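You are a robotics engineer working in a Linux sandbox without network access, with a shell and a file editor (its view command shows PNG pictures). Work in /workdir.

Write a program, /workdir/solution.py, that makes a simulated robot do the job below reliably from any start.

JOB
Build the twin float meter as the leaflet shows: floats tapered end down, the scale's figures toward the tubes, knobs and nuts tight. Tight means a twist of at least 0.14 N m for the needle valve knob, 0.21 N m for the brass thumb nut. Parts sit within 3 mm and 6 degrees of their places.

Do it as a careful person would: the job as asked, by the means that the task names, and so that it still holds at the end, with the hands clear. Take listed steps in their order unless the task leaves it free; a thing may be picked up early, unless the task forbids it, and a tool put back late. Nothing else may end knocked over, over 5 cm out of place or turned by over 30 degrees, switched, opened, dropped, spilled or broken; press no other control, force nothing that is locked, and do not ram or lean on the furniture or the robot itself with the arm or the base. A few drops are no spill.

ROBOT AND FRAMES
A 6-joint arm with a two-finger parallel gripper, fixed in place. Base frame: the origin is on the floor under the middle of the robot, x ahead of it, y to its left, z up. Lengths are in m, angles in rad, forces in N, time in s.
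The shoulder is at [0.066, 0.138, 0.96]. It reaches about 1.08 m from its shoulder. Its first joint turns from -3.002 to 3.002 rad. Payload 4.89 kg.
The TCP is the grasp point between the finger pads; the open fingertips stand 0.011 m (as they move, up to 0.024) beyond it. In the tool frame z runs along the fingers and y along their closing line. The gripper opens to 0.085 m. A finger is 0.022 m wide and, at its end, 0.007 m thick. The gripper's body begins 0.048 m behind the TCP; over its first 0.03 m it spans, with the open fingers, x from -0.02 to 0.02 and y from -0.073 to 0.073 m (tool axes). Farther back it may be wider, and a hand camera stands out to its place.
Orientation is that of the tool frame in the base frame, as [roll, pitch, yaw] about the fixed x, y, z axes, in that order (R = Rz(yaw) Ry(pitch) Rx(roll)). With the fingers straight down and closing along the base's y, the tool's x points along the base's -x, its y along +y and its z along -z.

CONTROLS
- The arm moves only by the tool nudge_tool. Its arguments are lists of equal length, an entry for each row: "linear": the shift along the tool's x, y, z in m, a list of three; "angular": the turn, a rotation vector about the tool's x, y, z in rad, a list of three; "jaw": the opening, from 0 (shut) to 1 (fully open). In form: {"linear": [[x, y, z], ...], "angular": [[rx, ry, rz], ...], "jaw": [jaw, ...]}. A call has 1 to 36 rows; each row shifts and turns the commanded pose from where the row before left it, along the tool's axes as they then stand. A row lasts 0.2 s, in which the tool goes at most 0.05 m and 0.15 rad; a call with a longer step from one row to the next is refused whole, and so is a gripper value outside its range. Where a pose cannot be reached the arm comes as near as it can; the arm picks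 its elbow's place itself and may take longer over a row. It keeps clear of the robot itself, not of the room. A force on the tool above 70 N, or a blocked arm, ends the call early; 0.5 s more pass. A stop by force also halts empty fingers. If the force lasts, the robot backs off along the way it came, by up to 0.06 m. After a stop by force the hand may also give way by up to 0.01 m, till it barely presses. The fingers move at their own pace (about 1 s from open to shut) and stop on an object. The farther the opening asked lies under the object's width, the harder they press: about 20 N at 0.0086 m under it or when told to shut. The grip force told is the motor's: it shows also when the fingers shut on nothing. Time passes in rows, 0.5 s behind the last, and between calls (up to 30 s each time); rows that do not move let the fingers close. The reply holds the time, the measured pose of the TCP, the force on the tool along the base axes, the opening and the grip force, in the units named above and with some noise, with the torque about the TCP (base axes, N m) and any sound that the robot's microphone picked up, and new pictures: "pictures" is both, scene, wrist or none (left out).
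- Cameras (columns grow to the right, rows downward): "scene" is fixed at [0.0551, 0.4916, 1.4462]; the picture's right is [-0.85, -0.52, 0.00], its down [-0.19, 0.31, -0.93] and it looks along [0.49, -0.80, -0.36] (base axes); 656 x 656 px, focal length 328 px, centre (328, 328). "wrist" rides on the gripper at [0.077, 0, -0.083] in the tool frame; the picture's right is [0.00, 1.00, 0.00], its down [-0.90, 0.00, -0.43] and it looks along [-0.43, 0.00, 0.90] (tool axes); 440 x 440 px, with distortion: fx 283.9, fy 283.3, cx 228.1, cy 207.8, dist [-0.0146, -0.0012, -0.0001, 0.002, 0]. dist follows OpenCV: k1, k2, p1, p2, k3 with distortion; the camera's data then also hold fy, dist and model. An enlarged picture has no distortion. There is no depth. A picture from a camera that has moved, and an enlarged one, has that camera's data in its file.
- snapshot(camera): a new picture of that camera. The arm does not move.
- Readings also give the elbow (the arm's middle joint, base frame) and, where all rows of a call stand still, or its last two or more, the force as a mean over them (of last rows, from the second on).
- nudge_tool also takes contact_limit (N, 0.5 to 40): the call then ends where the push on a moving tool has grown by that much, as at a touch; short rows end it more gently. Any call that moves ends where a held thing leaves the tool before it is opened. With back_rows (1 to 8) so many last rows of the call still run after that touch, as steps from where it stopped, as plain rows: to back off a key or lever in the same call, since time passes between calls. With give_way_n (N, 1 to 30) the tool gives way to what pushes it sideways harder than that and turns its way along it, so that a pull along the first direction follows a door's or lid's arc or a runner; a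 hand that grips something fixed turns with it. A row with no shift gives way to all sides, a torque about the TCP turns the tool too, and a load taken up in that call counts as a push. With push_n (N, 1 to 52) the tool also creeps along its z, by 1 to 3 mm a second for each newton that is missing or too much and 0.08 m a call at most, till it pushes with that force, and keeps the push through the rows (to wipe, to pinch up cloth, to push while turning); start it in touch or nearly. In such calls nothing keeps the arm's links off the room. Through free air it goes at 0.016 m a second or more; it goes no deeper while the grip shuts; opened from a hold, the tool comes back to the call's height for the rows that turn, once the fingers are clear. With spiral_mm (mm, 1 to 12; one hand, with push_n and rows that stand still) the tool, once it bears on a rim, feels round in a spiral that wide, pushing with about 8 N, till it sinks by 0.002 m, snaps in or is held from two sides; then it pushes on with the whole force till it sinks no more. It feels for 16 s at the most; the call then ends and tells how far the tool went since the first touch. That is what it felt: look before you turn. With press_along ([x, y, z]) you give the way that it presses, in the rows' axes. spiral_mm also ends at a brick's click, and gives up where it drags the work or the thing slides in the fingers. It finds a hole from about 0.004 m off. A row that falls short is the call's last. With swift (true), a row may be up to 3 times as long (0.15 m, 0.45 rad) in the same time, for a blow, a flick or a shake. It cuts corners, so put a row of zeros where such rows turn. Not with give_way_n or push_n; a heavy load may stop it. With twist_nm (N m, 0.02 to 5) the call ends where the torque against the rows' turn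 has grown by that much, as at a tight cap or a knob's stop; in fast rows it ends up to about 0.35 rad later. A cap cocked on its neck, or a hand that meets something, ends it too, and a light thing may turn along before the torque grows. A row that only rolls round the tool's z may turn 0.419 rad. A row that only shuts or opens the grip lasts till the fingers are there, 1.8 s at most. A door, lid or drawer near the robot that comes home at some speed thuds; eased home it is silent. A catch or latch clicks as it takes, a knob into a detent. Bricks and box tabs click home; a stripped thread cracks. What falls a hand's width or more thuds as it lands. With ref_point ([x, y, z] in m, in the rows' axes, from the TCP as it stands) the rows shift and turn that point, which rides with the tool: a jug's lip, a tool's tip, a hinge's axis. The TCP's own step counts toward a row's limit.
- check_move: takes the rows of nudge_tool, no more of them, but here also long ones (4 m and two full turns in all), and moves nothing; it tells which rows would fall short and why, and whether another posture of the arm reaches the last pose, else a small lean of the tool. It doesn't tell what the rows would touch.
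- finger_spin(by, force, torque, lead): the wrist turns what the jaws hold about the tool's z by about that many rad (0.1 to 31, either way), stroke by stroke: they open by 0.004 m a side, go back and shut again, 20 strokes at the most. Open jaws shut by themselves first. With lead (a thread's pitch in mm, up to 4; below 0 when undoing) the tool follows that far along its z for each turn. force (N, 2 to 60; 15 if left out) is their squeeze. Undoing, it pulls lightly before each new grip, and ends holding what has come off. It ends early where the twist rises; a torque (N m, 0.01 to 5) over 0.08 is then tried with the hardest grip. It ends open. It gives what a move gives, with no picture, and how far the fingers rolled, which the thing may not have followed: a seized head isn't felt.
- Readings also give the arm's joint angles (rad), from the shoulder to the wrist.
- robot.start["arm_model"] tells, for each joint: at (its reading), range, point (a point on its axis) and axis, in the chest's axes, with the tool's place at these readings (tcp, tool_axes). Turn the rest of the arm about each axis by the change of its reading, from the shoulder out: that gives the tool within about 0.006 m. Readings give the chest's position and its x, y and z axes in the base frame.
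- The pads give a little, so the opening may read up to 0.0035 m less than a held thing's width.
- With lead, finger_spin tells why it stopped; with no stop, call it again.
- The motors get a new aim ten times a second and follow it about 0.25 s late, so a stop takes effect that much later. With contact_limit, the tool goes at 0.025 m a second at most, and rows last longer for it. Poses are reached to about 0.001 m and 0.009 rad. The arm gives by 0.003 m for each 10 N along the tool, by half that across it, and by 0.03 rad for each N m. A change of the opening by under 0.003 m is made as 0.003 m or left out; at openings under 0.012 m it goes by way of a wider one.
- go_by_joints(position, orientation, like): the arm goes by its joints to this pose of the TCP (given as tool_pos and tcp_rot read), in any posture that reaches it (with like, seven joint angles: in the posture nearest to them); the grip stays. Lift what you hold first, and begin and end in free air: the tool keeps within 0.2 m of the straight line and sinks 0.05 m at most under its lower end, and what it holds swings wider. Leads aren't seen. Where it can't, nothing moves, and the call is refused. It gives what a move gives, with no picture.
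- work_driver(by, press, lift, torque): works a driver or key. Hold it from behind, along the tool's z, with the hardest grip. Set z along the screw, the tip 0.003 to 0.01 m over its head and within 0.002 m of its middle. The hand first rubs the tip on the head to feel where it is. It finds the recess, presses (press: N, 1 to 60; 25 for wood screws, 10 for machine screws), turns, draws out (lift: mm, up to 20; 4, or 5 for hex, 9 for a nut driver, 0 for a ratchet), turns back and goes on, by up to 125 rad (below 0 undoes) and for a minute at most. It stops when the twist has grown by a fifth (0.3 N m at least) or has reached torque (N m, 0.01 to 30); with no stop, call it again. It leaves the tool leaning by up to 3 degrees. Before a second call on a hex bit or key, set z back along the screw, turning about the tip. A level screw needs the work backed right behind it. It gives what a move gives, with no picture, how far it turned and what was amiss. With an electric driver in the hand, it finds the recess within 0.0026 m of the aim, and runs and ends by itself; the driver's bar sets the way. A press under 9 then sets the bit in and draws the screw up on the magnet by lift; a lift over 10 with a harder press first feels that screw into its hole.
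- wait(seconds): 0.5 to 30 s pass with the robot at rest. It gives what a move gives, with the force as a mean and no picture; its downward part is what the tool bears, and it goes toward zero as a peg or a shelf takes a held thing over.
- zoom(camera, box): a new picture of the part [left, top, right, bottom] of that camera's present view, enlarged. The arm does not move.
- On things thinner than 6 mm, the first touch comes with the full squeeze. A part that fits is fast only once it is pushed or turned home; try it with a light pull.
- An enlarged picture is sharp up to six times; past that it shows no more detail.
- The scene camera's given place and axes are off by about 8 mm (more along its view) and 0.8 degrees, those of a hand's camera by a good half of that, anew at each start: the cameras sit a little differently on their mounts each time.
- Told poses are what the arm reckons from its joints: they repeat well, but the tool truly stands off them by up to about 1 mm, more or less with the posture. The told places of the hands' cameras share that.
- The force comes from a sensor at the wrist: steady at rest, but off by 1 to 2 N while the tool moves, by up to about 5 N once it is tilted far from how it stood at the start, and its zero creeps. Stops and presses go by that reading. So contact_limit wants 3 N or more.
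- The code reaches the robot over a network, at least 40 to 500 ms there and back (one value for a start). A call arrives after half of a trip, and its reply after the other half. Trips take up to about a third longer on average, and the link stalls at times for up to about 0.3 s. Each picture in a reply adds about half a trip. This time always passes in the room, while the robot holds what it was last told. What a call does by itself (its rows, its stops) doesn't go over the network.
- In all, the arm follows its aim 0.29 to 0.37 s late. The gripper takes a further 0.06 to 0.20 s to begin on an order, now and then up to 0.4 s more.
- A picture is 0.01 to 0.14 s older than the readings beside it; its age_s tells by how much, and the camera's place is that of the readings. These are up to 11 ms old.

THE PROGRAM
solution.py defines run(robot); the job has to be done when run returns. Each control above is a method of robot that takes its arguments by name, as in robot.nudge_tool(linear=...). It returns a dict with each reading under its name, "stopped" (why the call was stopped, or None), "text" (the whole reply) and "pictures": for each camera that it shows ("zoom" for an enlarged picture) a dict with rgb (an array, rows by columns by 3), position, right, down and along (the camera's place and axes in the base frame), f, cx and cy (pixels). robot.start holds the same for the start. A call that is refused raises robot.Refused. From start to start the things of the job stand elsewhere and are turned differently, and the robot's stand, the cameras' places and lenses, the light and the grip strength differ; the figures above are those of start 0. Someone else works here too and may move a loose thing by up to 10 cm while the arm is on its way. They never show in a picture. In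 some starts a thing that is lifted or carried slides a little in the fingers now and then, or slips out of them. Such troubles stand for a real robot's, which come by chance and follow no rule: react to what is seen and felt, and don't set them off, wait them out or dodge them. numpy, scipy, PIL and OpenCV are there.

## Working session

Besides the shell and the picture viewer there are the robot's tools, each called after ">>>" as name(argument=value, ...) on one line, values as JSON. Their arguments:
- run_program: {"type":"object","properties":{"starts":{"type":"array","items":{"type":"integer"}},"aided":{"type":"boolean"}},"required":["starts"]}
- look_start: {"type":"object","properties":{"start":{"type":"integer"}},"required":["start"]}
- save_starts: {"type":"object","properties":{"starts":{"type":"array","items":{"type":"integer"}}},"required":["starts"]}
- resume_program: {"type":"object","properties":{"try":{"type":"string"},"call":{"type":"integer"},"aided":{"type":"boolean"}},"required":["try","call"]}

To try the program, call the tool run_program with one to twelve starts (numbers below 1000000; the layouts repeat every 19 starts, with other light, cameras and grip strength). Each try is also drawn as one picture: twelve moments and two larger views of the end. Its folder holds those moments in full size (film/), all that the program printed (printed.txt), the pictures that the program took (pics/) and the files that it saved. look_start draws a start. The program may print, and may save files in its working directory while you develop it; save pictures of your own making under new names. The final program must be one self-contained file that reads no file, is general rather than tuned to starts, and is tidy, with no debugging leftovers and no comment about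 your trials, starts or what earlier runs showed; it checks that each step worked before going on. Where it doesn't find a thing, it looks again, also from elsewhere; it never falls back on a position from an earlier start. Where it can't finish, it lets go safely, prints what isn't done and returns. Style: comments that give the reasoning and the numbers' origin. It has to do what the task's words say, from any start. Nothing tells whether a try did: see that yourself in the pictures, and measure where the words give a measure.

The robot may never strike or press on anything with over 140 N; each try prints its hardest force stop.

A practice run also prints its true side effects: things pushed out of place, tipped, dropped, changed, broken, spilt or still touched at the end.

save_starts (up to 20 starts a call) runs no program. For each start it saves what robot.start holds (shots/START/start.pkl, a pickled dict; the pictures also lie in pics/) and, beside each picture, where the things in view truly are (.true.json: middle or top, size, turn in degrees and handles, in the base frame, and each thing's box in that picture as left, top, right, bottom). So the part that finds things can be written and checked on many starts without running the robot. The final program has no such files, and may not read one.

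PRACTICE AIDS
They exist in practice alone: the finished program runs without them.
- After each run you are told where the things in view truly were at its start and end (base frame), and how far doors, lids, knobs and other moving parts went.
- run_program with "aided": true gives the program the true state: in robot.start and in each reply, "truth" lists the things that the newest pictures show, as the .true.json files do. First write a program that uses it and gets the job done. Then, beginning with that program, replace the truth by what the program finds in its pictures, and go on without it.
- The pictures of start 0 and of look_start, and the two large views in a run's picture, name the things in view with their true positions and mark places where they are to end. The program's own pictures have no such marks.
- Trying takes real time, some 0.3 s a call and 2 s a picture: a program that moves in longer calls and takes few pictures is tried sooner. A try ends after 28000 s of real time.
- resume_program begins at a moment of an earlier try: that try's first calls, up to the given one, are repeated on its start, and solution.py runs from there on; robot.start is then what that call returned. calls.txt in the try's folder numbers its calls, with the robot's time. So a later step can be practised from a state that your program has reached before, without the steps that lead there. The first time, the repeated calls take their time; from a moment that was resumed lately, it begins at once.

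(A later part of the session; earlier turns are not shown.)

```bash
cd /workdir; sed -n '/===== splash/,$p' runs/013_start13/log.txt | grep -v "  lower" | grep -v " end " | cut -c1-190 | head -90; echo; echo ------ 10;  sed -n '/===== narrow float$/,/===== wide float stop/p;/===== scale/,$p' runs/013_start10/log.txt | grep -v "  lower" | grep -v " base \[" | grep -v " end " | cut -c1-220
```

```text
   600  299 ===== splash guard
   600  299 plan seat 0.99 grip [0.0, 1.0, 95.9] 10 slant 10
   612  302 hover splash guard q1.49 c0.84 s0.00 e0.65 n74 at [270.0, 19.0, 56.0] tilt 0 [0.5, 1.5, -0.0]
   618  305 shut 79.9 30.2 [-0.1 -0.3  0.6]
   620  307 inhand 0.73 85 [0.74, 0.35, 0.66, 0.31, 0.55] True [0.0, -0.5, -0.2] [-0.1  0.4 -0. ] gap 79.9
   630  310 inhand 0.4 78 [0.63, 0.4, 0.66, 0.24, 0.42] False [7.0, 2.1, -3.0] [ 0.1  1.9 -0.3] gap 79.9
   634  312 inhand 0.52 81 [0.61, 0.49, 0.52, 0.44, 0.51] True [0.4, -0.2, 0.0] [-0.   0.1  0. ] gap 79.9
   634  313 base [-0.1, 0.2, -0.0] 0.09 0.85 101
   639  316 feel [0.0, 0.0, 0.0] above 7.8 off [0.1, -0.3, 7.8]
   645  320 feel [0.3, -0.3, 0.0] above 7.7 off [0.6, -0.3, 7.7]
   650  324 feel [-0.3, 0.3, -0.0] above 7.7 off [-0.5, 0.2, 7.7]
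   656  328 feel [0.0, 0.0, 0.0] above 7.9 off [-0.4, -0.1, 7.9]
   661  332 feel [0.6, -0.6, 0.0] above 7.8 off [0.7, -0.7, 7.8]
   667  336 feel [-0.6, 0.6, -0.0] above 7.7 off [0.0, 0.2, 7.7]
   672  340 feel [0.1, -0.1, 0.0] above 7.8 off [-0.7, -0.4, 7.8]
   678  344 feel [-0.1, 0.1, -0.0] above 7.8 off [0.1, 0.7, 7.8]
   683  348 feel [1.0, -0.9, 0.0] above 7.8 off [0.9, -1.0, 7.8]
   688  352 feel [-1.0, 0.9, -0.0] above 7.9 off [-1.0, 0.8, 7.9]
   694  356 feel [0.5, -0.5, 0.0] above 7.8 off [0.6, -0.1, 7.8]
   699  360 feel [-0.5, 0.5, -0.0] above 7.6 off [-0.4, -0.3, 7.6]
   705  364 feel [1.3, -1.3, 0.0] above 7.6 off [1.4, -0.8, 7.6]
   710  368 feel [-1.3, 1.3, -0.0] above 7.7 off [-1.2, 0.7, 7.7]
   716  372 feel [1.6, -1.6, 0.0] above 8.0 off [0.8, -1.0, 8.1]
   721  376 feel [-1.6, 1.6, -0.0] above 7.7 off [-1.1, 0.6, 7.7]
   726  379 inhand 0.36 82 [0.46, 0.42, 0.53, 0.43, 0.45] False [6.0, 1.6, -3.9] [ 0.2  3.5 -0.1] gap 79.9
   730  380 STOPPED stopped in row 12: the force on the tool passed its limit at 75 N (the readings are from after the stop); the commanded pose is now the measured one
   730  380 TROUBLE the arm was stopped on its way: stopped in row 12: the force on the tool passed its limit at 75 N (the readings are from after the stop); the commanded pose is now the me
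   737  383 inhand 0.39 86 [0.4, 0.41, 0.41, 0.27, 0.34] True [-0.1, -0.4, 0.2] [ 0.  -0.4 -0. ] gap 79.9
   742  385 feel [0.0, 0.0, 0.0] above 1.1 off [-0.3, 0.1, 1.1]
   747  387 righted False [0.5 0.  0.5] [ 0.04  0.06 -0.01] [4.2, -0.5, 11.0]
   750  388 slot above -2.7
   763  395 inspect 2 ['splash guard q1.34 c0.90 s0.02 e0.46 n152 at [282.0, 48.0, 16.0] tilt 90', 'head block q1.00 c0.44 s0.00 e0.58 n114 at [306.0, 3.0, 28.0] tilt 81']
   770  397 inspect 3 ['splash guard q1.28 c0.88 s0.00 e0.41 n218 at [282.0, 46.0, 17.0] tilt 82']
   770  397 plan 1 3.94 grip [0.0, 4.6, 101.8] 40 slant 42
   784  399 hover splash guard q1.27 c0.88 s0.00 e0.39 n67 at [280.0, 46.0, 17.0] tilt 82 [1.5, 1.1, -0.0]
   790  402 shut 79.9 30.6 [1.6 1.3 1.7]
   793  404 inhand 0.37 69 [0.66, 0.41, 0.85, 0.51, 0.39] False [8.3, -0.3, -7.4] [0.2 7.5 0.7] gap 79.9
   800  406 inhand 0.47 53 [0.74, 0.58, 0.62, 0.25, 0.41] False [0.4, -0.3, -1.4] [-0.1  2.1 -0.3] gap 79.9
   803  408 inhand 0.64 56 [0.74, 0.63, 0.64, 0.38, 0.45] True [0.6, -0.5, -0.4] [ 0.   0.5 -0.1] gap 79.9
   808  411 feel [0.0, 0.0, 0.0] above 6.1 off [0.9, 0.1, 6.1]
   813  415 feel [-0.3, 0.3, -0.0] above 6.3 off [-0.4, -0.0, 6.3]
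   819  419 feel [0.3, -0.3, 0.0] above 6.5 off [0.4, -0.4, 6.5]
   825  423 feel [0.0, 0.0, 0.0] above 6.1 off [-0.4, -0.3, 6.1]
   831  427 feel [-0.6, 0.6, -0.0] above 6.4 off [-0.6, 1.1, 6.4]
   837  431 feel [0.6, -0.6, 0.0] above 5.9 off [1.3, -0.5, 5.9]
   842  435 feel [-0.1, 0.1, -0.0] above 6.2 off [-0.5, -0.9, 6.2]
   848  439 feel [0.1, -0.1, 0.0] above 5.9 off [-0.3, 0.3, 5.9]
   854  443 feel [-1.0, 1.0, -0.0] above 6.2 off [-0.5, 1.1, 6.2]
   860  447 feel [1.0, -1.0, 0.0] above 6.4 off [1.3, -1.4, 6.4]
   866  451 feel [-0.5, 0.5, -0.0] above 6.3 off [-1.0, 0.5, 6.3]
   871  455 feel [0.5, -0.5, 0.0] above 6.2 off [0.3, -0.1, 6.2]
   877  459 feel [-1.3, 1.3, -0.0] above 6.0 off [-1.2, 0.7, 6.0]
   883  463 feel [1.3, -1.3, 0.0] above 6.2 off [1.2, -0.9, 6.2]
   888  466 feel [-1.6, 1.6, -0.0] above -0.1 off [-1.3, 1.5, -0.1]
   894  468 righted False [3.  2.  1.7] [ 0.01  0.26 -0.03] [4.4, 2.2, 10.7]
   897  470 slot above 0.6
   909  476 inspect 2 ['splash guard q1.11 c0.64 s0.00 e0.47 n167 at [266.0, 73.0, 58.0] tilt 3']
   915  478 inspect 3 ['splash guard q1.07 c0.60 s0.01 e0.48 n250 at [265.0, 71.0, 56.0] tilt 0']
   947  508 guesses splash guard 10 [(np.float64(1.03), [0.264, 0.07, 0.056]), (np.float64(0.99), [0.264, 0.07, 0.056]), (np.float64(0.62), [0.257, 0.121, 0.015]), (np.float64(0.6), [0.264, 
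   958  512 inspect 2 ['splash guard q1.15 c0.59 s0.01 e0.58 n174 at [265.0, 70.0, 56.0] tilt 1']
   963  514 inspect 3 ['splash guard q1.16 c0.60 s0.01 e0.57 n201 at [265.0, 71.0, 56.0] tilt 0']
   976  518 inspect 2 ['splash guard q1.12 c0.68 s0.10 e0.54 n36 at [175.0, 71.0, 21.0] tilt 110', 'head block q0.57 c0.50 s0.42 e0.49 n18 at [86.0, 97.0, 30.0] tilt 76']
   982  520 inspect 3 []
   989  524 inspect 2 []
   989  524 guesses splash guard 50 [(np.float64(1.03), [0.264, 0.07, 0.056]), (np.float64(1.01), [0.264, 0.07, 0.056]), (np.float64(1.01), [0.264, 0.07, 0.056]), (np.float64(0.99), [0.264, 
   997  528 inspect 2 ['head block q0.00 c0.00 s0.00 e0.00 n1 at [377.0, 20.0, 12.0] tilt 0']
   997  528 plan seat 1.0 grip [0.0, 1.0, 95.9] 10 slant 10
  1006  530 hover splash guard q1.33 c0.91 s0.00 e0.43 n75 at [263.0, 70.0, 56.0] tilt 0 [1.1, 1.9, 0.0]
  1012  533 shut 79.9 30.6 [-0.3 -1.   0.2]
  1015  535 inhand 0.64 84 [0.64, 0.52, 0.55, 0.47, 0.59] True [0.8, -0.2, -0.1] [-0.   0.5 -0.1] gap 79.9
  1024  538 inhand 0.53 77 [0.66, 0.43, 0.65, 0.34, 0.4] False [3.4, -0.6, 0.3] [ 0.1  2.2 -0.2] gap 79.9
  1028  540 inhand 0.58 79 [0.67, 0.43, 0.58, 0.38, 0.45] True [0.8, -0.2, -0.2] [-0.   0.7 -0. ] gap 79.9
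  1028  541 base [-0.1, -0.1, 0.0] -0.04 0.84 97
  1034  544 feel [0.0, 0.0, 0.0] above 5.2 off [0.1, -0.4, 5.2]
  1039  547 feel [0.3, -0.3, 0.0] above 0.0 off [0.1, 0.3, 0.0]
  1044  549 righted False [2.4 2.3 0.8] [ 0.14 -0.12 -0.02] [0.1, -0.3, 9.5]
  1048  551 slot above -0.8
  1052  554 check splash guard q1.40 c0.91 s0.02 e0.51 n70 at [-0.0, -18.0, 73.0] tilt 0 [-0.0, 0.0, -2.9]
  1052  554 ===== head block
  1052  554 plan seat 0.58 grip [0.0, 0.0, 30.3] 0 slant 0
  1061  558 hover head block q1.70 c0.91 s0.00 e0.80 n105 at [235.0, -38.0, 12.0] tilt 0 [4.6, 3.8, -0.0]
  1061  558 TROUBLE it isn't where it was seen []
  1072  564 inspect 2 ['head block q1.78 c0.89 s0.00 e0.89 n209 at [235.0, -39.0, 12.0] tilt 0']
  1072  564 plan seat 0.57 grip [0.0, 0.0, 30.3] 0 slant 0
  1080  567 hover head block q1.75 c0.91 s0.00 e0.83 n105 at [234.0, -38.0, 12.0] tilt 0 [0.9, -0.2, -0.0]
  1086  570 shut 34.0 31.1 [0.8 0.  0.8]
  1088  572 inhand 0.88 60 [0.92, 0.68, 0.9, 0.68, 0.19] True [0.0, -0.8, 0.0] [-0.  -0.1 -0.3] gap 34.0
  1096  574 inhand 0.89 61 [0.92, 0.73, 0.65, 0.72, 0.22] True [0.2, -0.4, -0.0] [-0.  -0.1 -0. ] gap 34.0
  1096  575 base [-0.1, 1.0, 0.0] -0.03 0.84 65
  1105  581 feel [0.0, 0.0, 0.0] above 20.0 off [0.1, -0.2, 20.0]

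------ 10
   464  233 ===== narrow float
   464  233 plan 0 5.36 grip [19.1, 0.0, 30.8] 40 slant 51
   475  237 hover narrow float q1.48 c0.95 s0.00 e0.53 n112 at [-194.0, -166.0, 11.0] tilt 91 [0.2, 0.1, 0.0]
   481  240 shut 0.0 17.8 [-1.2  0.8 -0.4]
   482  241 TROUBLE the fingers shut to 0 mm []
   496  247 inspect 2 ['narrow float q0.86 c0.86 s0.00 e0.00 n99 at [-240.0, -166.0, 16.0] tilt 25']
   502  249 inspect 3 ['narrow float q0.78 c0.78 s0.00 e0.00 n295 at [-232.0, -162.0, 16.0] tilt 36']
   532  279 guesses splash guard 10 [(np.float64(0.84), [0.269, 0.015, 0.056]), (np.float64(0.56), [0.275, 0.031, 0.056])]
   542  283 inspect 2 []
   548  287 inspect 2 []
   548  287 guesses splash guard 50 [(np.float64(0.84), [0.269, 0.015, 0.056]), (np.float64(0.56), [0.275, 0.031, 0.056]), (np.float64(0.48), [0.293, 0.07, 0.016])]
   556  291 inspect 2 []
   556  291 guesses narrow float 10 [(np.float64(1.31), [-0.219, -0.077, 0.01]), (np.float64(0.55), [-0.274, 0.01, 0.016]), (np.float64(0.53), [0.314, -0.262, 0.011]), (np.float64(0.49), [0.536, 0.006, 0.011]), (np.float
   567  295 inspect 2 ['narrow float q1.48 c0.91 s0.00 e0.58 n218 at [-219.0, -77.0, 10.0] tilt 90']
   567  295 plan 0 6.09 grip [20.1, 0.0, 32.0] 40 slant 50
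   577  298 hover narrow float q1.48 c0.96 s0.00 e0.52 n112 at [-219.0, -77.0, 10.0] tilt 90 [-0.3, 0.2, 0.0]
   583  301 shut 12.3 21.8 [-0.8  1.1 -0.1]
   585  303 inhand 0.6 48 [0.7, 0.7, 0.64, 0.7, 0.63] False [1.0, -0.1, -1.1] [ 0.1 -0.8 -0.1] gap 12.3
   591  305 inhand 0.73 49 [0.77, 0.77, 0.77, 0.77, 0.29] True [-0.4, -0.2, -0.0] [ 0.  -0.1 -0.1] gap 12.3
   596  308 feel [0.0, 0.0, 0.0] above -0.6 off [-0.6, 0.2, -0.6]
   609  315 inspect 2 ['narrow float q1.43 c0.95 s0.11 e0.58 n231 at [61.0, -160.0, 11.0] tilt 0']
   609  315 plan seat 0.38 grip [0.0, 0.0, 37.7] 0 slant 0
   616  318 hover narrow float q1.27 c0.91 s0.29 e0.64 n114 at [61.0, -160.0, 11.0] tilt 0 [0.2, -0.1, -0.0]
   622  321 shut 12.3 21.4 [0.5 0.6 0.2]
   624  323 inhand 0.71 55 [0.74, 0.74, 0.74, 0.74, 0.75] True [0.2, -0.3, 0.0] [ 0.1  0.2 -0. ] gap 12.3
   630  325 inhand 0.72 59 [0.76, 0.75, 0.76, 0.61, 0.34] True [0.1, 0.3, -0.0] [ 0.1  0.1 -0. ] gap 12.3
   635  328 feel [0.0, 0.0, 0.0] above -3.3 off [-0.0, -0.2, -3.3]
   638  331 check narrow float q0.98 c0.61 s0.11 e0.47 n104 at [22.0, 8.0, 52.0] tilt 0 [-0.1, 0.0, 0.9]
   638  331 ===== wide float stop
   716  368 ===== scale plate
   716  368 plan seat 0.43 grip [-0.0, -1.6, 98.9] 10 slant 9
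   724  372 hover scale plate q1.40 c0.85 s0.00 e0.55 n75 at [273.0, 71.0, 56.0] tilt 1 [-0.2, -0.4, -0.0]
   731  375 shut 80.0 21.8 [0.8 1.5 2.8]
   733  377 inhand 0.44 87 [0.52, 0.52, 0.47, 0.37, 0.38] True [0.4, -0.1, 0.1] [0.1 0.1 0.2] gap 80.0
   738  379 inhand 0.49 61 [0.58, 0.54, 0.5, 0.33, 0.49] True [0.1, 0.4, 0.0] [-0.  -0.1 -0. ] gap 80.0
   743  383 feel [0.0, 0.0, 0.0] above 5.9 off [-0.7, -0.4, 5.8]
   748  386 feel [0.3, -0.3, -0.0] above 0.5 off [0.3, -0.2, 0.5]
   753  388 righted False [ 0.6  0.9 -0.6] [-0.07  0.11  0.05] [0.5, 0.3, 10.4]
   757  390 slot above 0.0
   760  393 check scale plate q0.93 c0.53 s0.11 e0.52 n46 at [0.0, 34.0, 76.0] tilt 0 [-0.0, -0.0, -0.2]
   760  393 ===== splash guard
   790  423 guesses splash guard 10 [(np.float64(1.18), [0.269, 0.015, 0.056]), (np.float64(1.08), [0.269, 0.014, 0.056]), (np.float64(0.59), [0.273, 0.041, 0.027]), (np.float64(0.49), [0.258, 0.031, 0.056])]
   800  427 inspect 2 []
   806  431 inspect 2 ['splash guard q0.00 c0.00 s0.00 e0.00 n1 at [372.0, -57.0, 56.0] tilt 180', 'head block q0.00 c0.00 s0.00 e0.00 n1 at [356.0, -89.0, 12.0] tilt 0']
   814  435 inspect 2 []
   814  435 guesses splash guard 50 [(np.float64(1.18), [0.269, 0.015, 0.056]), (np.float64(1.01), [0.269, 0.014, 0.056]), (np.float64(0.78), [0.29, 0.047, 0.023]), (np.float64(0.59), [0.273, 0.041, 0.027]), (np.float64(
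   822  439 inspect 2 ['splash guard q0.00 c0.00 s0.00 e0.00 n1 at [290.0, -157.0, 56.0] tilt 0', 'head block q0.00 c0.00 s0.00 e0.00 n1 at [190.0, -66.0, 12.0] tilt 0']
   904  509 guesses splash guard 10 [(np.float64(0.84), [0.269, 0.015, 0.056]), (np.float64(0.47), [0.27, 0.013, 0.056])]
   916  513 inspect 2 []
   916  513 guesses splash guard 50 [(np.float64(0.84), [0.269, 0.015, 0.056]), (np.float64(0.47), [0.27, 0.013, 0.056])]
   922  514 DONE 11 cpu 117
```

```bash
cd /workdir; cat dev/p20_models.py dev/p30_vision.py
```

```text
# ------------------------------------------------------- the things of the job
# All sizes are in mm, measured by fitting these models to enlarged pictures. Each thing's frame
# has its origin under its middle and z up, as it stands in the finished meter.

BENCH_HEIGHT = 0.74

BLOCK_TOP, PORT_TOP, ROD_TOP = 40, 49, 184
TUBE_LINE, ROD_X, SOCKET_X, PORT_X, PORT_Y = 8, 54, 22, 34, -45
FRONT_SLOT, BACK_SLOT = -18, 34

# The base's x runs to the right and its y to the back, as seen from the knobs' side.
BASE = Shape(
    [Box((-90, 90), (-68, 68), (0, 14)), Box((-66, 66), (-60, 44), (0, BLOCK_TOP)),
     Box((-88, 88), (-18, -2), (14, 36))]
    + [Post(s * ROD_X, TUBE_LINE, 4, (BLOCK_TOP, ROD_TOP)) for s in (-1, 1)]
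    + [Post(s * PORT_X, PORT_Y, 8, (BLOCK_TOP, PORT_TOP)) for s in (-1, 1)],
    [rectangle(0, -8, BLOCK_TOP + 0.2, 66, 52, (24, 20), 4),
     circle(-SOCKET_X, TUBE_LINE, BLOCK_TOP + 0.2, 17, 32), circle(SOCKET_X, TUBE_LINE, BLOCK_TOP + 0.2, 14, 28)]
    + [rectangle(0, y, BLOCK_TOP + 0.2, 40.3, 2.3, (16, 2), 1) for y in (FRONT_SLOT, BACK_SLOT)]
    + [circle(s * PORT_X, PORT_Y, PORT_TOP + 0.3, r, n) for s in (-1, 1) for r, n in ((7.9, 20), (4.3, 14))]
    + [circle(s * ROD_X, TUBE_LINE, ROD_TOP, 3, 10) for s in (-1, 1)],
    [(s * ROD_X, TUBE_LINE, (4, BLOCK_TOP + 3), (4, 160), 10) for s in (-1, 1)])


def bush_shape(r):
    return turned_shape([(0, 0), (r - 1.2, 0), (r, 1.2), (r, 18), (r - 1.9, 18), (r - 3.1, 16.8), (r - 3.1, 8), (0, 8)],
                        [circle(0, 0, 8, 1.4, 8)])


def stop_shape(r):
    return turned_shape([(0, 0), (r - 6.3, 0), (r - 4.8, 1.5), (r - 4.8, 8), (r - 1, 8), (r, 9), (r, 19),
                         (r - 1, 20), (0, 20)])


def float_shape(r, foot):
    return turned_shape([(0, 0), (foot, 0), (r, 6), (r, 19), (r, 22.5), (r - 0.4, 23), (0, 23)])


KNOB_SHAPE = turned_shape([(0, 0), (1, 0), (3, 3.6), (3, 8.5), (5.8, 8.5), (5.8, 16.5), (12, 16.5), (13, 17.4),
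                           (13, 28.7), (11.9, 30), (0, 30)])
NUT_SHAPE = turned_shape([(4.3, 0), (8, 0), (8, 5), (13.2, 5), (14, 5.8), (14, 14), (13.2, 15), (4.3, 15)])


def tube_shape(r):
    """Clear glass: it hides nothing of itself and is known by its five dark rings."""
    rings = [circle(0, 0, z, r, 36, DARK_LINE) for z in (20, 35, 50, 65, 80)]
    return Shape([Lathe([(r - 3, 0), (r, 0), (r, 100), (r - 3, 100)])], rings + [circle(0, 0, z, r, 20) for z in (0, 100)],
                 [(0, 0, (r, 0), (r, 100), 12)], clear=True)


def plate_shape(marks):
    """A plate 80 x 4 x 104 with its face toward -y; marks are edges on that face as (x, z, x, z)."""
    edges = [rectangle(0, 0, z, 40, 2, (16, 2), 0.7) for z in (0, 104)]
    edges += [segment((s * 40, y, 1), (s * 40, y, 103), 12) for s in (-1, 1) for y in (-2, 2)]
    edges += [segment((a, -2, b), (c, -2, d), int(2 + np.hypot(c - a, d - b) / 5)) for a, b, c, d in marks]
    return Shape([Box((-40, 40), (-2, 2), (0, 104))], edges)


SCALE_SHAPE = plate_shape([(s * 17, 94.5, s * 38, 94.5) for s in (-1, 1)]
                          + [(s * 15.7, 95, s * 15.7, 102) for s in (-1, 1)])
GUARD_SHAPE = plate_shape([(-39, 94, 39, 94)])
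HEAD_SHAPE = Shape([Box((-66, 66), (-17, 17), (0, 16))],
                   [rectangle(0, 0, z, 66, 17, (24, 8), 5) for z in (0, 16)]
                   + [circle(s * ROD_X, 0, 16, 4.7, 20) for s in (-1, 1)])

TRAY_FLOOR, TRAY_RIM = 4, 12


def tray_shape(holders, edges):
    rims = [Box((-125, 125), sorted((s * 126, s * 130)), (0, TRAY_RIM)) for s in (-1, 1)]
    rims += [Box(sorted((s * 121, s * 125)), (-130, 130), (0, TRAY_RIM)) for s in (-1, 1)]
    return Shape([Box((-125, 125), (-130, 130), (0, TRAY_FLOOR))] + rims + holders,
                 [rectangle(0, 0, TRAY_RIM, 124.3 - w, 129.3 - w, (30, 30), 5) for w in (0, 3)] + edges)


TUBE_HOLDERS = ((-60.5, 84, 16.5), (39.5, 84, 13.5))
KNOB_HOLDERS = ((-88, -87), (-28, -87))
SCALE_HOLDER, GUARD_HOLDER = 103.5, 47.5
TUBE_TRAY = tray_shape([Post(x, y, r, (0, 16)) for x, y, r in TUBE_HOLDERS],
                       [circle(x, y, 16, r - w, 16) for x, y, r in TUBE_HOLDERS for w in (0, 3)])
FRAME_TRAY = tray_shape([Box((-46, 46), (y - 6, y + 6), (0, 20)) for y in (SCALE_HOLDER, GUARD_HOLDER)]
                        + [Post(x, y, 7, (0, 12)) for x, y in KNOB_HOLDERS],
                        [rectangle(0, y, 20, 46, 6, (10, 2)) for y in (SCALE_HOLDER, GUARD_HOLDER)]
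                        + [circle(x, y, 12, r, 10) for x, y in KNOB_HOLDERS for r in (3.5, 7)])


# An A3 sheet that leans back by 27 degrees. It is found within 6 mm, so it is made 8 mm wider.
LEAFLET = Shape([Tent(218, 135, 260, 270)], [])


# -------------------------------------------------------------------- paints

class Paint:
    """A colour, as windows of hue (degrees), saturation and value; each may count less than fully.

    The windows hold about 98 % of a paint's pixels, once the bench is balanced to BENCH_BLUE.
    """
    SOFTNESS = np.array([3, 0.06, 0.06], np.float32)

    def __init__(self, *windows):
        self.windows = [(np.array(w[:3], np.float32).T, w[3] if len(w) > 3 else 1) for w in windows]

    def likeness(self, hsv):
        return np.max([weight * np.clip(np.minimum(hsv - low, high - hsv) / self.SOFTNESS + 0.5, 0, 1).min(-1)
                       for (low, high), weight in self.windows], 0)


BENCH_BLUE = np.array([78, 102, 125]) / 255
ANY_HUE = (-70, 310)
RED = Paint(((-15, 14), (0.5, 2), (0.15, 2)))
ORANGE = Paint(((15, 32), (0.7, 2), (0.25, 2)))
YELLOW = Paint(((41, 56), (0.66, 2), (0.25, 2)))
GREEN = Paint(((105, 155), (0.35, 2), (0.04, 2)))
BLUE = Paint(((213, 235), (0.5, 2), (0.15, 2)))
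BLACK = Paint((ANY_HUE, (-1, 0.55), (-1, 0.24)), (ANY_HUE, (-1, 0.55), (-1, 0.33), 0.5))
WHITE = Paint((ANY_HUE, (-1, 0.13), (0.5, 2)))
# Bare metal takes on the colours round it.
SILVER = Paint((ANY_HUE, (-1, 0.15), (0.5, 2)), (ANY_HUE, (-1, 0.4), (0.25, 2), 0.45))
# Where brass glints it is nearly white, which speaks for it only a little.
BRASS = Paint(((24, 47), (0.34, 0.72), (0.2, 2)), (ANY_HUE, (-1, 0.5), (0.92, 2), 0.6))
# Glass tints the beige trays and the blue bench toward the hues that lie between the two. Seen
# steeply it hardly does, so their own colours speak only a little against it.
GLASS = Paint(((52, 206), (-1, 0.33), (0.28, 2)), (ANY_HUE, (-1, 2), (-1, 2), 0.33))


class Coat:
    """A convex piece of a thing in one paint. With `beyond`, a direction and a distance (mm), it is
    drawn only for eyes on the far side of that plane: there it covers the coats listed before."""

    def __init__(self, paint, points, beyond=None):
        self.paint, self.points, self.beyond = paint, points, beyond

    def shows(self, eye):
        return self.beyond is None or eye @ self.beyond[0] > self.beyond[1] * MM


def hoops(*profile, at=(0, 0)):
    """Points round an upright axis, at each (radius, height) of a profile."""
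    return np.concatenate([circle(*at, z, r, 16).points for r, z in profile])


def block(xs, ys, zs):
    return box_corners(Box(xs, ys, zs))


# What the fixtures have in the paints of the parts.
BASE_COATS = ([Coat(BLACK, block((-92, 92), (-70, 70), (0, 14))), Coat(WHITE, block((-68, 68), (-62, 46), (14, 42)))]
              + [Coat(BRASS, hoops((11, BLOCK_TOP), (11, PORT_TOP), at=(s * PORT_X, PORT_Y))) for s in (-1, 1)]
              + [Coat(BRASS, block(sorted((s * 66, s * 90)), (-21, 1), (14, 38))) for s in (-1, 1)])
LEAFLET_COATS = [Coat(None, LEAFLET.solids[0].corners)]


# --------------------------------------------------------------------- parts

ROUND = np.radians(np.arange(0, 360, 10))
ACROSS, ENDWISE = np.radians([0, 180]), np.radians([90, 270])


class Kind:
    """A sort of part. The pads may bear on it across `width`, between the heights of `band` (mm),
    with the tool's x at one of the azimuths round the part's axis. The last coat without a
    `beyond` is the one by which it is looked for. `mirrored` parts may go in either end up."""

    def __init__(self, name, shape, coats, width, band, azimuths=ROUND, mirrored=False):
        self.name, self.shape, self.coats, self.mirrored = name, shape, coats, mirrored
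        self.azimuths, self.turned, self.plate = azimuths, azimuths is ROUND, azimuths is ENDWISE
        self.width, self.band = width * MM, np.array(band) * MM
        self.paint = [coat.paint for coat in coats if coat.beyond is None][-1]
        self.hull = np.concatenate([coat.points for coat in coats])


def bush_kind(name, r):
    return Kind(name, bush_shape(r), [Coat(GREEN, hoops((r - 1.2, 0), (r, 1.2), (r, 18)))], 2 * r, (1.2, 18))


def tube_kind(name, r):
    return Kind(name, tube_shape(r), [Coat(GLASS, hoops((r, 0), (r, 100)))], 2 * r, (60, 100), mirrored=True)


def float_kind(name, r, foot, paint):
    cap = hoops((r, 19), (r, 23))
    coats = [Coat(SILVER, cap), Coat(paint, hoops((foot, 0), (r, 6), (r, 19))), Coat(SILVER, cap, (EZ, 19))]
    return Kind(name, float_shape(r, foot), coats, 2 * r, (6, 22.5))


def stop_kind(name, r):
    coats = [Coat(ORANGE, hoops((r - 6.3, 0), (r - 4.8, 1.5), (r - 4.8, 8))), Coat(ORANGE, hoops((r, 8.5), (r, 19.5)))]
    return Kind(name, stop_shape(r), coats, 2 * r, (9, 19))


STEM = hoops((5.8, 8.5), (5.8, 16.5))
KNOB = Kind("needle valve knob", KNOB_SHAPE,
            [Coat(SILVER, hoops((1, 0), (3, 3.6), (3, 8.5))), Coat(BRASS, STEM), Coat(YELLOW, hoops((13, 17), (13, 29.5))),
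             Coat(BRASS, STEM, (-EZ, -16.5))], 26, (17.4, 28.7))
WIDE_BUSH, NARROW_BUSH = bush_kind("wide tube bush", 16.5), bush_kind("narrow tube bush", 13.5)
WIDE_TUBE, NARROW_TUBE = tube_kind("wide sight tube", 13), tube_kind("narrow sight tube", 10)
WIDE_FLOAT, NARROW_FLOAT = float_kind("wide float", 9, 6, RED), float_kind("narrow float", 6.25, 4, BLACK)
WIDE_STOP, NARROW_STOP = stop_kind("wide float stop", 14.5), stop_kind("narrow float stop", 11.5)
# The plates are held by their edges: at their slots a finger on a face would meet the stops.
SCALE = Kind("scale plate", SCALE_SHAPE,
             [Coat(WHITE, block((-40, 40), (-2, 2), (0, 104))), Coat(RED, block((-38, -16), (-2, -2), (95, 103)), (-EY, 2)),
              Coat(BLACK, block((16, 38), (-2, -2), (95, 103)), (-EY, 2))], 80, (60, 104), ENDWISE)
GUARD = Kind("splash guard", GUARD_SHAPE,
             [Coat(GLASS, block((-40, 40), (-2, 2), (0, 94))), Coat(BLUE, block((-40, 40), (-2, 2), (94, 104)))],
             80, (60, 104), ENDWISE)
HEAD = Kind("head block", HEAD_SHAPE, [Coat(BLUE, block((-66, 66), (-17, 17), (0, 16)))], 34, (0, 16), ACROSS, True)
NUT = Kind("brass thumb nut", NUT_SHAPE,
           [Coat(BRASS, hoops((8, 0), (8, 5))), Coat(BRASS, hoops((14, 5.4), (14, 14.6))),
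            Coat(BLACK, hoops((4.3, 15)), (EZ, 15)), Coat(BLACK, hoops((4.3, 0)), (-EZ, 0))], 28, (5.8, 14))


# ------------------------------------------------------------------ pictures

FAINT = 0.006  # the faintest edge, in tone per pixel: about twice what grain gives


class View:
    """A picture without distortion, and where its camera stood.

    The camera's frame has x to the picture's right, y down and z along the view. The mount is
    shared by all views of one camera.
    """
    SECTORS = 8

    def __init__(self, picture, mount):
        self.rgb, self.mount = picture["rgb"], mount
        self.f, self.centre = picture["f"], np.array([picture["cx"], picture["cy"]]) - 0.5
        u, _, vt = np.linalg.svd(np.c_[picture["right"], picture["down"], picture["along"]])
        self.told = Pose(picture["position"], u @ vt)
        self.side = self.rgb.shape[0]
        # A root evens out the contrast between dark and bright parts of the picture.
        self.tone = cv2.GaussianBlur((self.rgb.astype(np.float32) / 255 + 0.03) ** 0.7, (0, 0), 0.8)
        self.hand_depth = np.full(self.rgb.shape[:2], np.inf, np.float32)
        self.hsv, self.likenesses = None, {}

    def likeness(self, paint):
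        """How much each pixel looks like the paint, from 0 to 1."""
        if self.hsv is None:
            balanced = cv2.GaussianBlur(self.rgb * (self.mount.gain / 255).astype(np.float32), (0, 0), 1.2)
            self.hsv = cv2.cvtColor(balanced, cv2.COLOR_RGB2HSV)
            self.hsv[..., 0] = (self.hsv[..., 0] + 60) % 360 - 60
        if paint not in self.likenesses:
            # The median drops the thin seams in which two other colours mix to this one.
            self.likenesses[paint] = cv2.medianBlur(paint.likeness(self.hsv), 5)
        return self.likenesses[paint]

    def edge_maps(self):
        """For step edges and dark lines, and for each sector of their normal: where they are, 0 to 255."""
        dx, dy = (cv2.Sobel(self.tone, -1, *order, scale=1 / 8) for order in ((1, 0), (0, 1)))
        strength, grey = np.sqrt((dx ** 2 + dy ** 2).sum(2)) + 1e-6, self.tone.mean(2)
        crest = (strength / cv2.dilate(strength, np.ones((5, 5)))) ** 4 * np.minimum(strength / (4 * FAINT), 1)
        maps = np.zeros((2, self.SECTORS, *grey.shape), np.uint8)
        for k in range(self.SECTORS):
            x, y, _ = heading(np.pi * k / self.SECTORS).tolist()
            beside = [cv2.warpAffine(grey, np.array([[1, 0, s * x], [0, 1, s * y]]), grey.shape,
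                                     borderMode=cv2.BORDER_REPLICATE) for s in (-2, 2)]
            step = crest * (((x * dx + y * dy) ** 2).sum(2) / strength ** 2) ** 4
            line = np.clip((np.minimum(*beside) - grey - FAINT) / (4 * FAINT), 0, 1)
            for kind, found in ((STEP_EDGE, step), (DARK_LINE, line)):
                maps[kind, k] = 255 * cv2.GaussianBlur(cv2.dilate(found, np.ones((3, 3))), (0, 0), 1)
        return maps

    def outline(self, points):
        """The convex outline of points in the picture, in sixteenths of a pixel."""
        return cv2.convexHull(np.rint(16 * np.clip(self.project(points), -5e4, 5e4)).astype(np.int32))

    def note_hand(self, balls):
        """Marks how far off the hand is wherever it is in the picture."""
        depth, pixels = self.camera.local(balls[:, :3])[:, 2], self.project(balls[:, :3])
        radii = (1.7 * MM + 2.5 * balls[:, 3]) * self.f / np.maximum(depth, 0.01)
        inside = (depth > 0.03) & (np.abs(pixels - self.side / 2).max(1) < self.side / 2 + radii)
        for k in sorted(np.flatnonzero(inside), key=lambda k: -depth[k]):
            cv2.circle(self.hand_depth, np.rint(pixels[k]).astype(int).tolist(), int(radii[k]) + 1, float(depth[k]), -1)

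    @property
    def camera(self):
        return self.told @ self.mount.error

    def project(self, points):
        q = self.camera.local(points)
        return self.centre + self.f * q[..., :2] / np.maximum(q[..., 2:], 0.005)

    def scale(self, point):
        """Pixels per metre at a point."""
        return self.f / max(self.camera.local(point)[2], 0.005)

    def rays(self, pixels):
        flat = (np.asarray(pixels, float) - self.centre) / self.f
        return unit(np.concatenate([flat, np.ones_like(flat[..., :1])], -1)) @ self.camera.R.T

    def on_plane(self, pixels, height):
        eye, rays = self.camera.p, self.rays(pixels)
        return eye + rays * (height - eye[2]) / np.minimum(rays[..., 2:], -0.02)

    def shows(self, points, border=2):
        """Which points fall inside the picture and aren't behind the gripper."""
        pixels = self.project(points)
        inside = ((pixels > border) & (pixels < self.side - 1 - border)).all(-1)
        at = np.clip(np.rint(pixels), 0, self.side - 1).astype(int)
        depth = self.camera.local(points)[..., 2]
        return inside & (depth > 0.01) & (depth < self.hand_depth[at[..., 1], at[..., 0]])

    def sample(self, image, pixels):
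        pixels = np.asarray(pixels, np.float32)
        return cv2.remap(image, pixels[..., 0], pixels[..., 1], cv2.INTER_LINEAR, borderMode=cv2.BORDER_REPLICATE)


class Mount:
    """What is learnt about a camera: how it sits against its told place, and its colour cast."""

    def __init__(self):
        self.error, self.gain = Pose(), np.ones(3)


def seen_contour(view, shape, pose, others=()):
    """The shape's contour in the outer frame, less what the other (shape, pose) pairs hide."""
    eye = view.camera.p
    contour = shape.contour(pose.local(eye)).placed(pose)
    contour = contour[view.shows(contour.points)]
    for other, place in others:
        for solid in other.opaque:
            contour = contour[~blocked(contour.points, eye, solid, place, skin=-0.5 * MM)]
    return contour


class Match:
    """For each point of a contour, the picture's edge that lies across it within reach (m)."""

    def __init__(self, view, contour, reach):
        self.view, self.points = view, contour.points
        pixels = view.project(contour.points)
        along = unit(view.project(contour.points + 1e-4 * contour.tangents) - pixels)
        self.normals = np.c_[-along[:, 1], along[:, 0]]
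        self.scale = view.scale(contour.points.mean(0))
        span = max(reach * self.scale, 2.0)
        steps = np.arange(-int(span) - 3, int(span) + 4)
        across = pixels[:, None] + steps[:, None] * self.normals[:, None]
        tone = sum(view.sample(view.tone, across + s * along[:, None]) for s in (-2, 0, 2)) / 3
        step = np.linalg.norm(tone[:, 3:-1] - tone[:, 1:-3], axis=2) / 2
        grey = tone.mean(2)
        line = (np.minimum(grey[:, :-4], grey[:, 4:]) - grey[:, 2:-2]) / 1.5
        response = np.where((contour.kinds == DARK_LINE)[:, None], line, step)
        left, middle, right = response[:, :-2], response[:, 1:-1], response[:, 2:]
        offsets = steps[3:-3]
        peak = (middle >= left) & (middle > right) & (middle > FAINT)
        merit = peak * np.maximum(middle, 0) ** 0.5 * np.exp(-(offsets / span) ** 2)
        rows, best = np.arange(len(pixels)), merit.argmax(1)
        a, b, c = left[rows, best], middle[rows, best], right[rows, best]
        found = merit[rows, best] > 0
        self.offsets = found * (offsets[best] + np.clip(0.5 * (a - c) / np.minimum(a - 2 * b + c, -1e-9), -1, 1))
        self.strength = found * np.clip(b / (4 * FAINT), 0, 1)
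        self.targets = pixels + self.offsets[:, None] * self.normals

    def weights(self, spread):
        """Weights that fade for edges farther off than the spread (m)."""
        return self.strength / (1 + (self.offsets / max(spread * self.scale, 0.6)) ** 2) ** 2

    def slopes(self, about):
        """How each offset (m) shrinks with a shift and a turn of the contour about a point."""
        camera = self.view.camera
        q = camera.local(self.points)
        n = self.normals
        push = np.c_[n, -(n * q[:, :2]).sum(1) / q[:, 2]] @ camera.R.T * (self.view.f / self.scale / q[:, 2:])
        return np.c_[push, np.cross(self.points - about, push)]


class Fit:
    """Moves a pose till the shape's contour lies on the pictures' edges.

    `reaches` (mm) narrow from round to round; before them, each picture is searched as far as
    `search` (mm) for where the contour fits as a whole. `stiffness` ties the shifts and turns
    along `axes` to the first pose, each worth so many edge points (turns as if on a 10 mm
    arm). Told places are off by up to 1 mm with the posture, so each view keeps a small shift of
    its own, in `slack`. `support` is the share of the contour that lies on edges.
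    """
    LEVER = np.array([1, 1, 1, 0.01, 0.01, 0.01]) ** 2
    SLACK_STIFFNESS = 3.0

    def __init__(self, views, shape, pose, reaches, stiffness=(0, 0, 0, 0, 0, 0), others=(), search=0, axes=np.eye(3)):
        self.views, self.shape, self.others, self.first = views, shape, others, pose
        self.pose, self.slack, self.support, self.points = pose, np.zeros((len(views), 3)), 0.0, 0
        both = np.kron(np.eye(2), axes)
        self.ties = np.eye(6 + 3 * len(views)) * (self.SLACK_STIFFNESS if len(views) > 1 else 1e4)
        self.ties[:6, :6] = both * (stiffness * self.LEVER) @ both.T
        if search:
            self.slack += [self.search(view, search * MM) for view in views]
        for reach in reaches:
            self.step(reach * MM)

    def search(self, view, reach):
        contour, middle = seen_contour(view, self.shape, self.pose, self.others), self.pose(self.shape.middle)
        if len(contour.points) < 6:
            return np.zeros(3)
        span = int(min(reach * view.scale(middle), 80)) + 1
        pixels = view.project(contour.points)
        along = view.project(contour.points + 1e-4 * contour.tangents) - pixels
        sectors = np.rint(np.arctan2(along[:, 0], -along[:, 1]) / np.pi * view.SECTORS).astype(int) % view.SECTORS
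        maps, total = np.pad(view.edge_maps, [(0, 0), (0, 0), (span, span), (span, span)]), 0.0
        for kind, sector, (column, row) in zip(contour.kinds, sectors, np.rint(pixels).astype(int)):
            total = total + maps[kind, sector, row:row + 2 * span + 1, column:column + 2 * span + 1].astype(np.float32)
        # Of two places that fit alike, the nearer wins.
        away = np.indices(total.shape)[::-1] - span
        best = (total * (1 - 0.15 * (away ** 2).sum(0) / span ** 2)).argmax()
        return view.camera.R[:, :2] @ away.reshape(2, -1)[:, best] / view.scale(middle)

    def step(self, reach):
        middle, count = self.pose(self.shape.middle), len(self.views)
        gone = np.r_[middle - self.first(self.shape.middle), turn_vector(self.pose.R @ self.first.R.T), self.slack.ravel()]
        normal, pull = self.ties + 0.1 * np.diag(np.r_[self.LEVER, np.ones(3 * count)]), -self.ties @ gone
        supports = [[0.0]]
        for k, view in enumerate(self.views):
            contour = seen_contour(view, self.shape, self.pose.shifted(self.slack[k]), self.others)
            if len(contour.points) >= 6:
                match = Match(view, contour, reach)
                weights, slopes = match.weights(reach / 2), match.slopes(middle + self.slack[k])
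                slopes = np.c_[slopes, np.kron(np.eye(count)[k], slopes[:, :3])]
                normal += slopes.T @ (slopes * weights[:, None])
                pull += slopes.T @ (weights * match.offsets / match.scale)
                supports.append(match.weights(0.35 * MM))
        step = np.linalg.solve(normal, pull)
        self.pose, self.slack = self.pose.turned(step[3:6], middle).shifted(step[:3]), self.slack + step[6:].reshape(-1, 3)
        supports = np.concatenate(supports)
        self.support, self.points = float(supports.mean()), len(supports)


class Plan:
    """A square grid over a level plane, on which pictures are redrawn as if seen from above."""

    def __init__(self, middle, half, cell):
        self.cell, self.corner = cell, np.asarray(middle[:2]) - half
        count = round(2 * half / cell)
        self.places = self.corner + cell * np.dstack(np.meshgrid(np.arange(count), np.arange(count)))

    def at(self, height):
        return np.dstack([self.places, np.full(self.places.shape[:2], height)])

    def draw(self, view, image, height, unseen=0.0):
        points = self.at(height)
        drawn = view.sample(image.astype(np.float32), view.project(points))
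        drawn[~view.shows(points)] = unseen
        return drawn

    def find(self, drawn, pattern, yaws):
        """Where a pattern fits best, as (likeness, x, y, yaw); it lists rectangles (x0, x1, y0, y1, value)."""
        best = (-np.inf,)
        half = int(np.hypot(*np.abs([r[:4] for r in pattern]).reshape(-1, 2, 2).max((0, 2))) * MM / self.cell) + 1
        around = np.dstack(np.meshgrid(*[np.arange(-half, half + 1)] * 2)) * self.cell / MM
        for yaw in yaws:
            x, y = np.moveaxis(around @ turn(yaw * EZ)[:2, :2], -1, 0)
            kernel = np.zeros(x.shape, np.float32)
            for x0, x1, y0, y1, value in pattern:
                kernel[(x > x0) & (x < x1) & (y > y0) & (y < y1)] = value
            # The light and the dark part of the pattern count the same.
            kernel /= np.where(kernel > 0, kernel[kernel > 0].sum(), -kernel[kernel < 0].sum())
            _, likeness, _, (column, row) = cv2.minMaxLoc(cv2.filter2D(drawn, -1, kernel, borderType=cv2.BORDER_CONSTANT))
            best = max(best, (likeness, *self.places[row, column], yaw))
        return best
```

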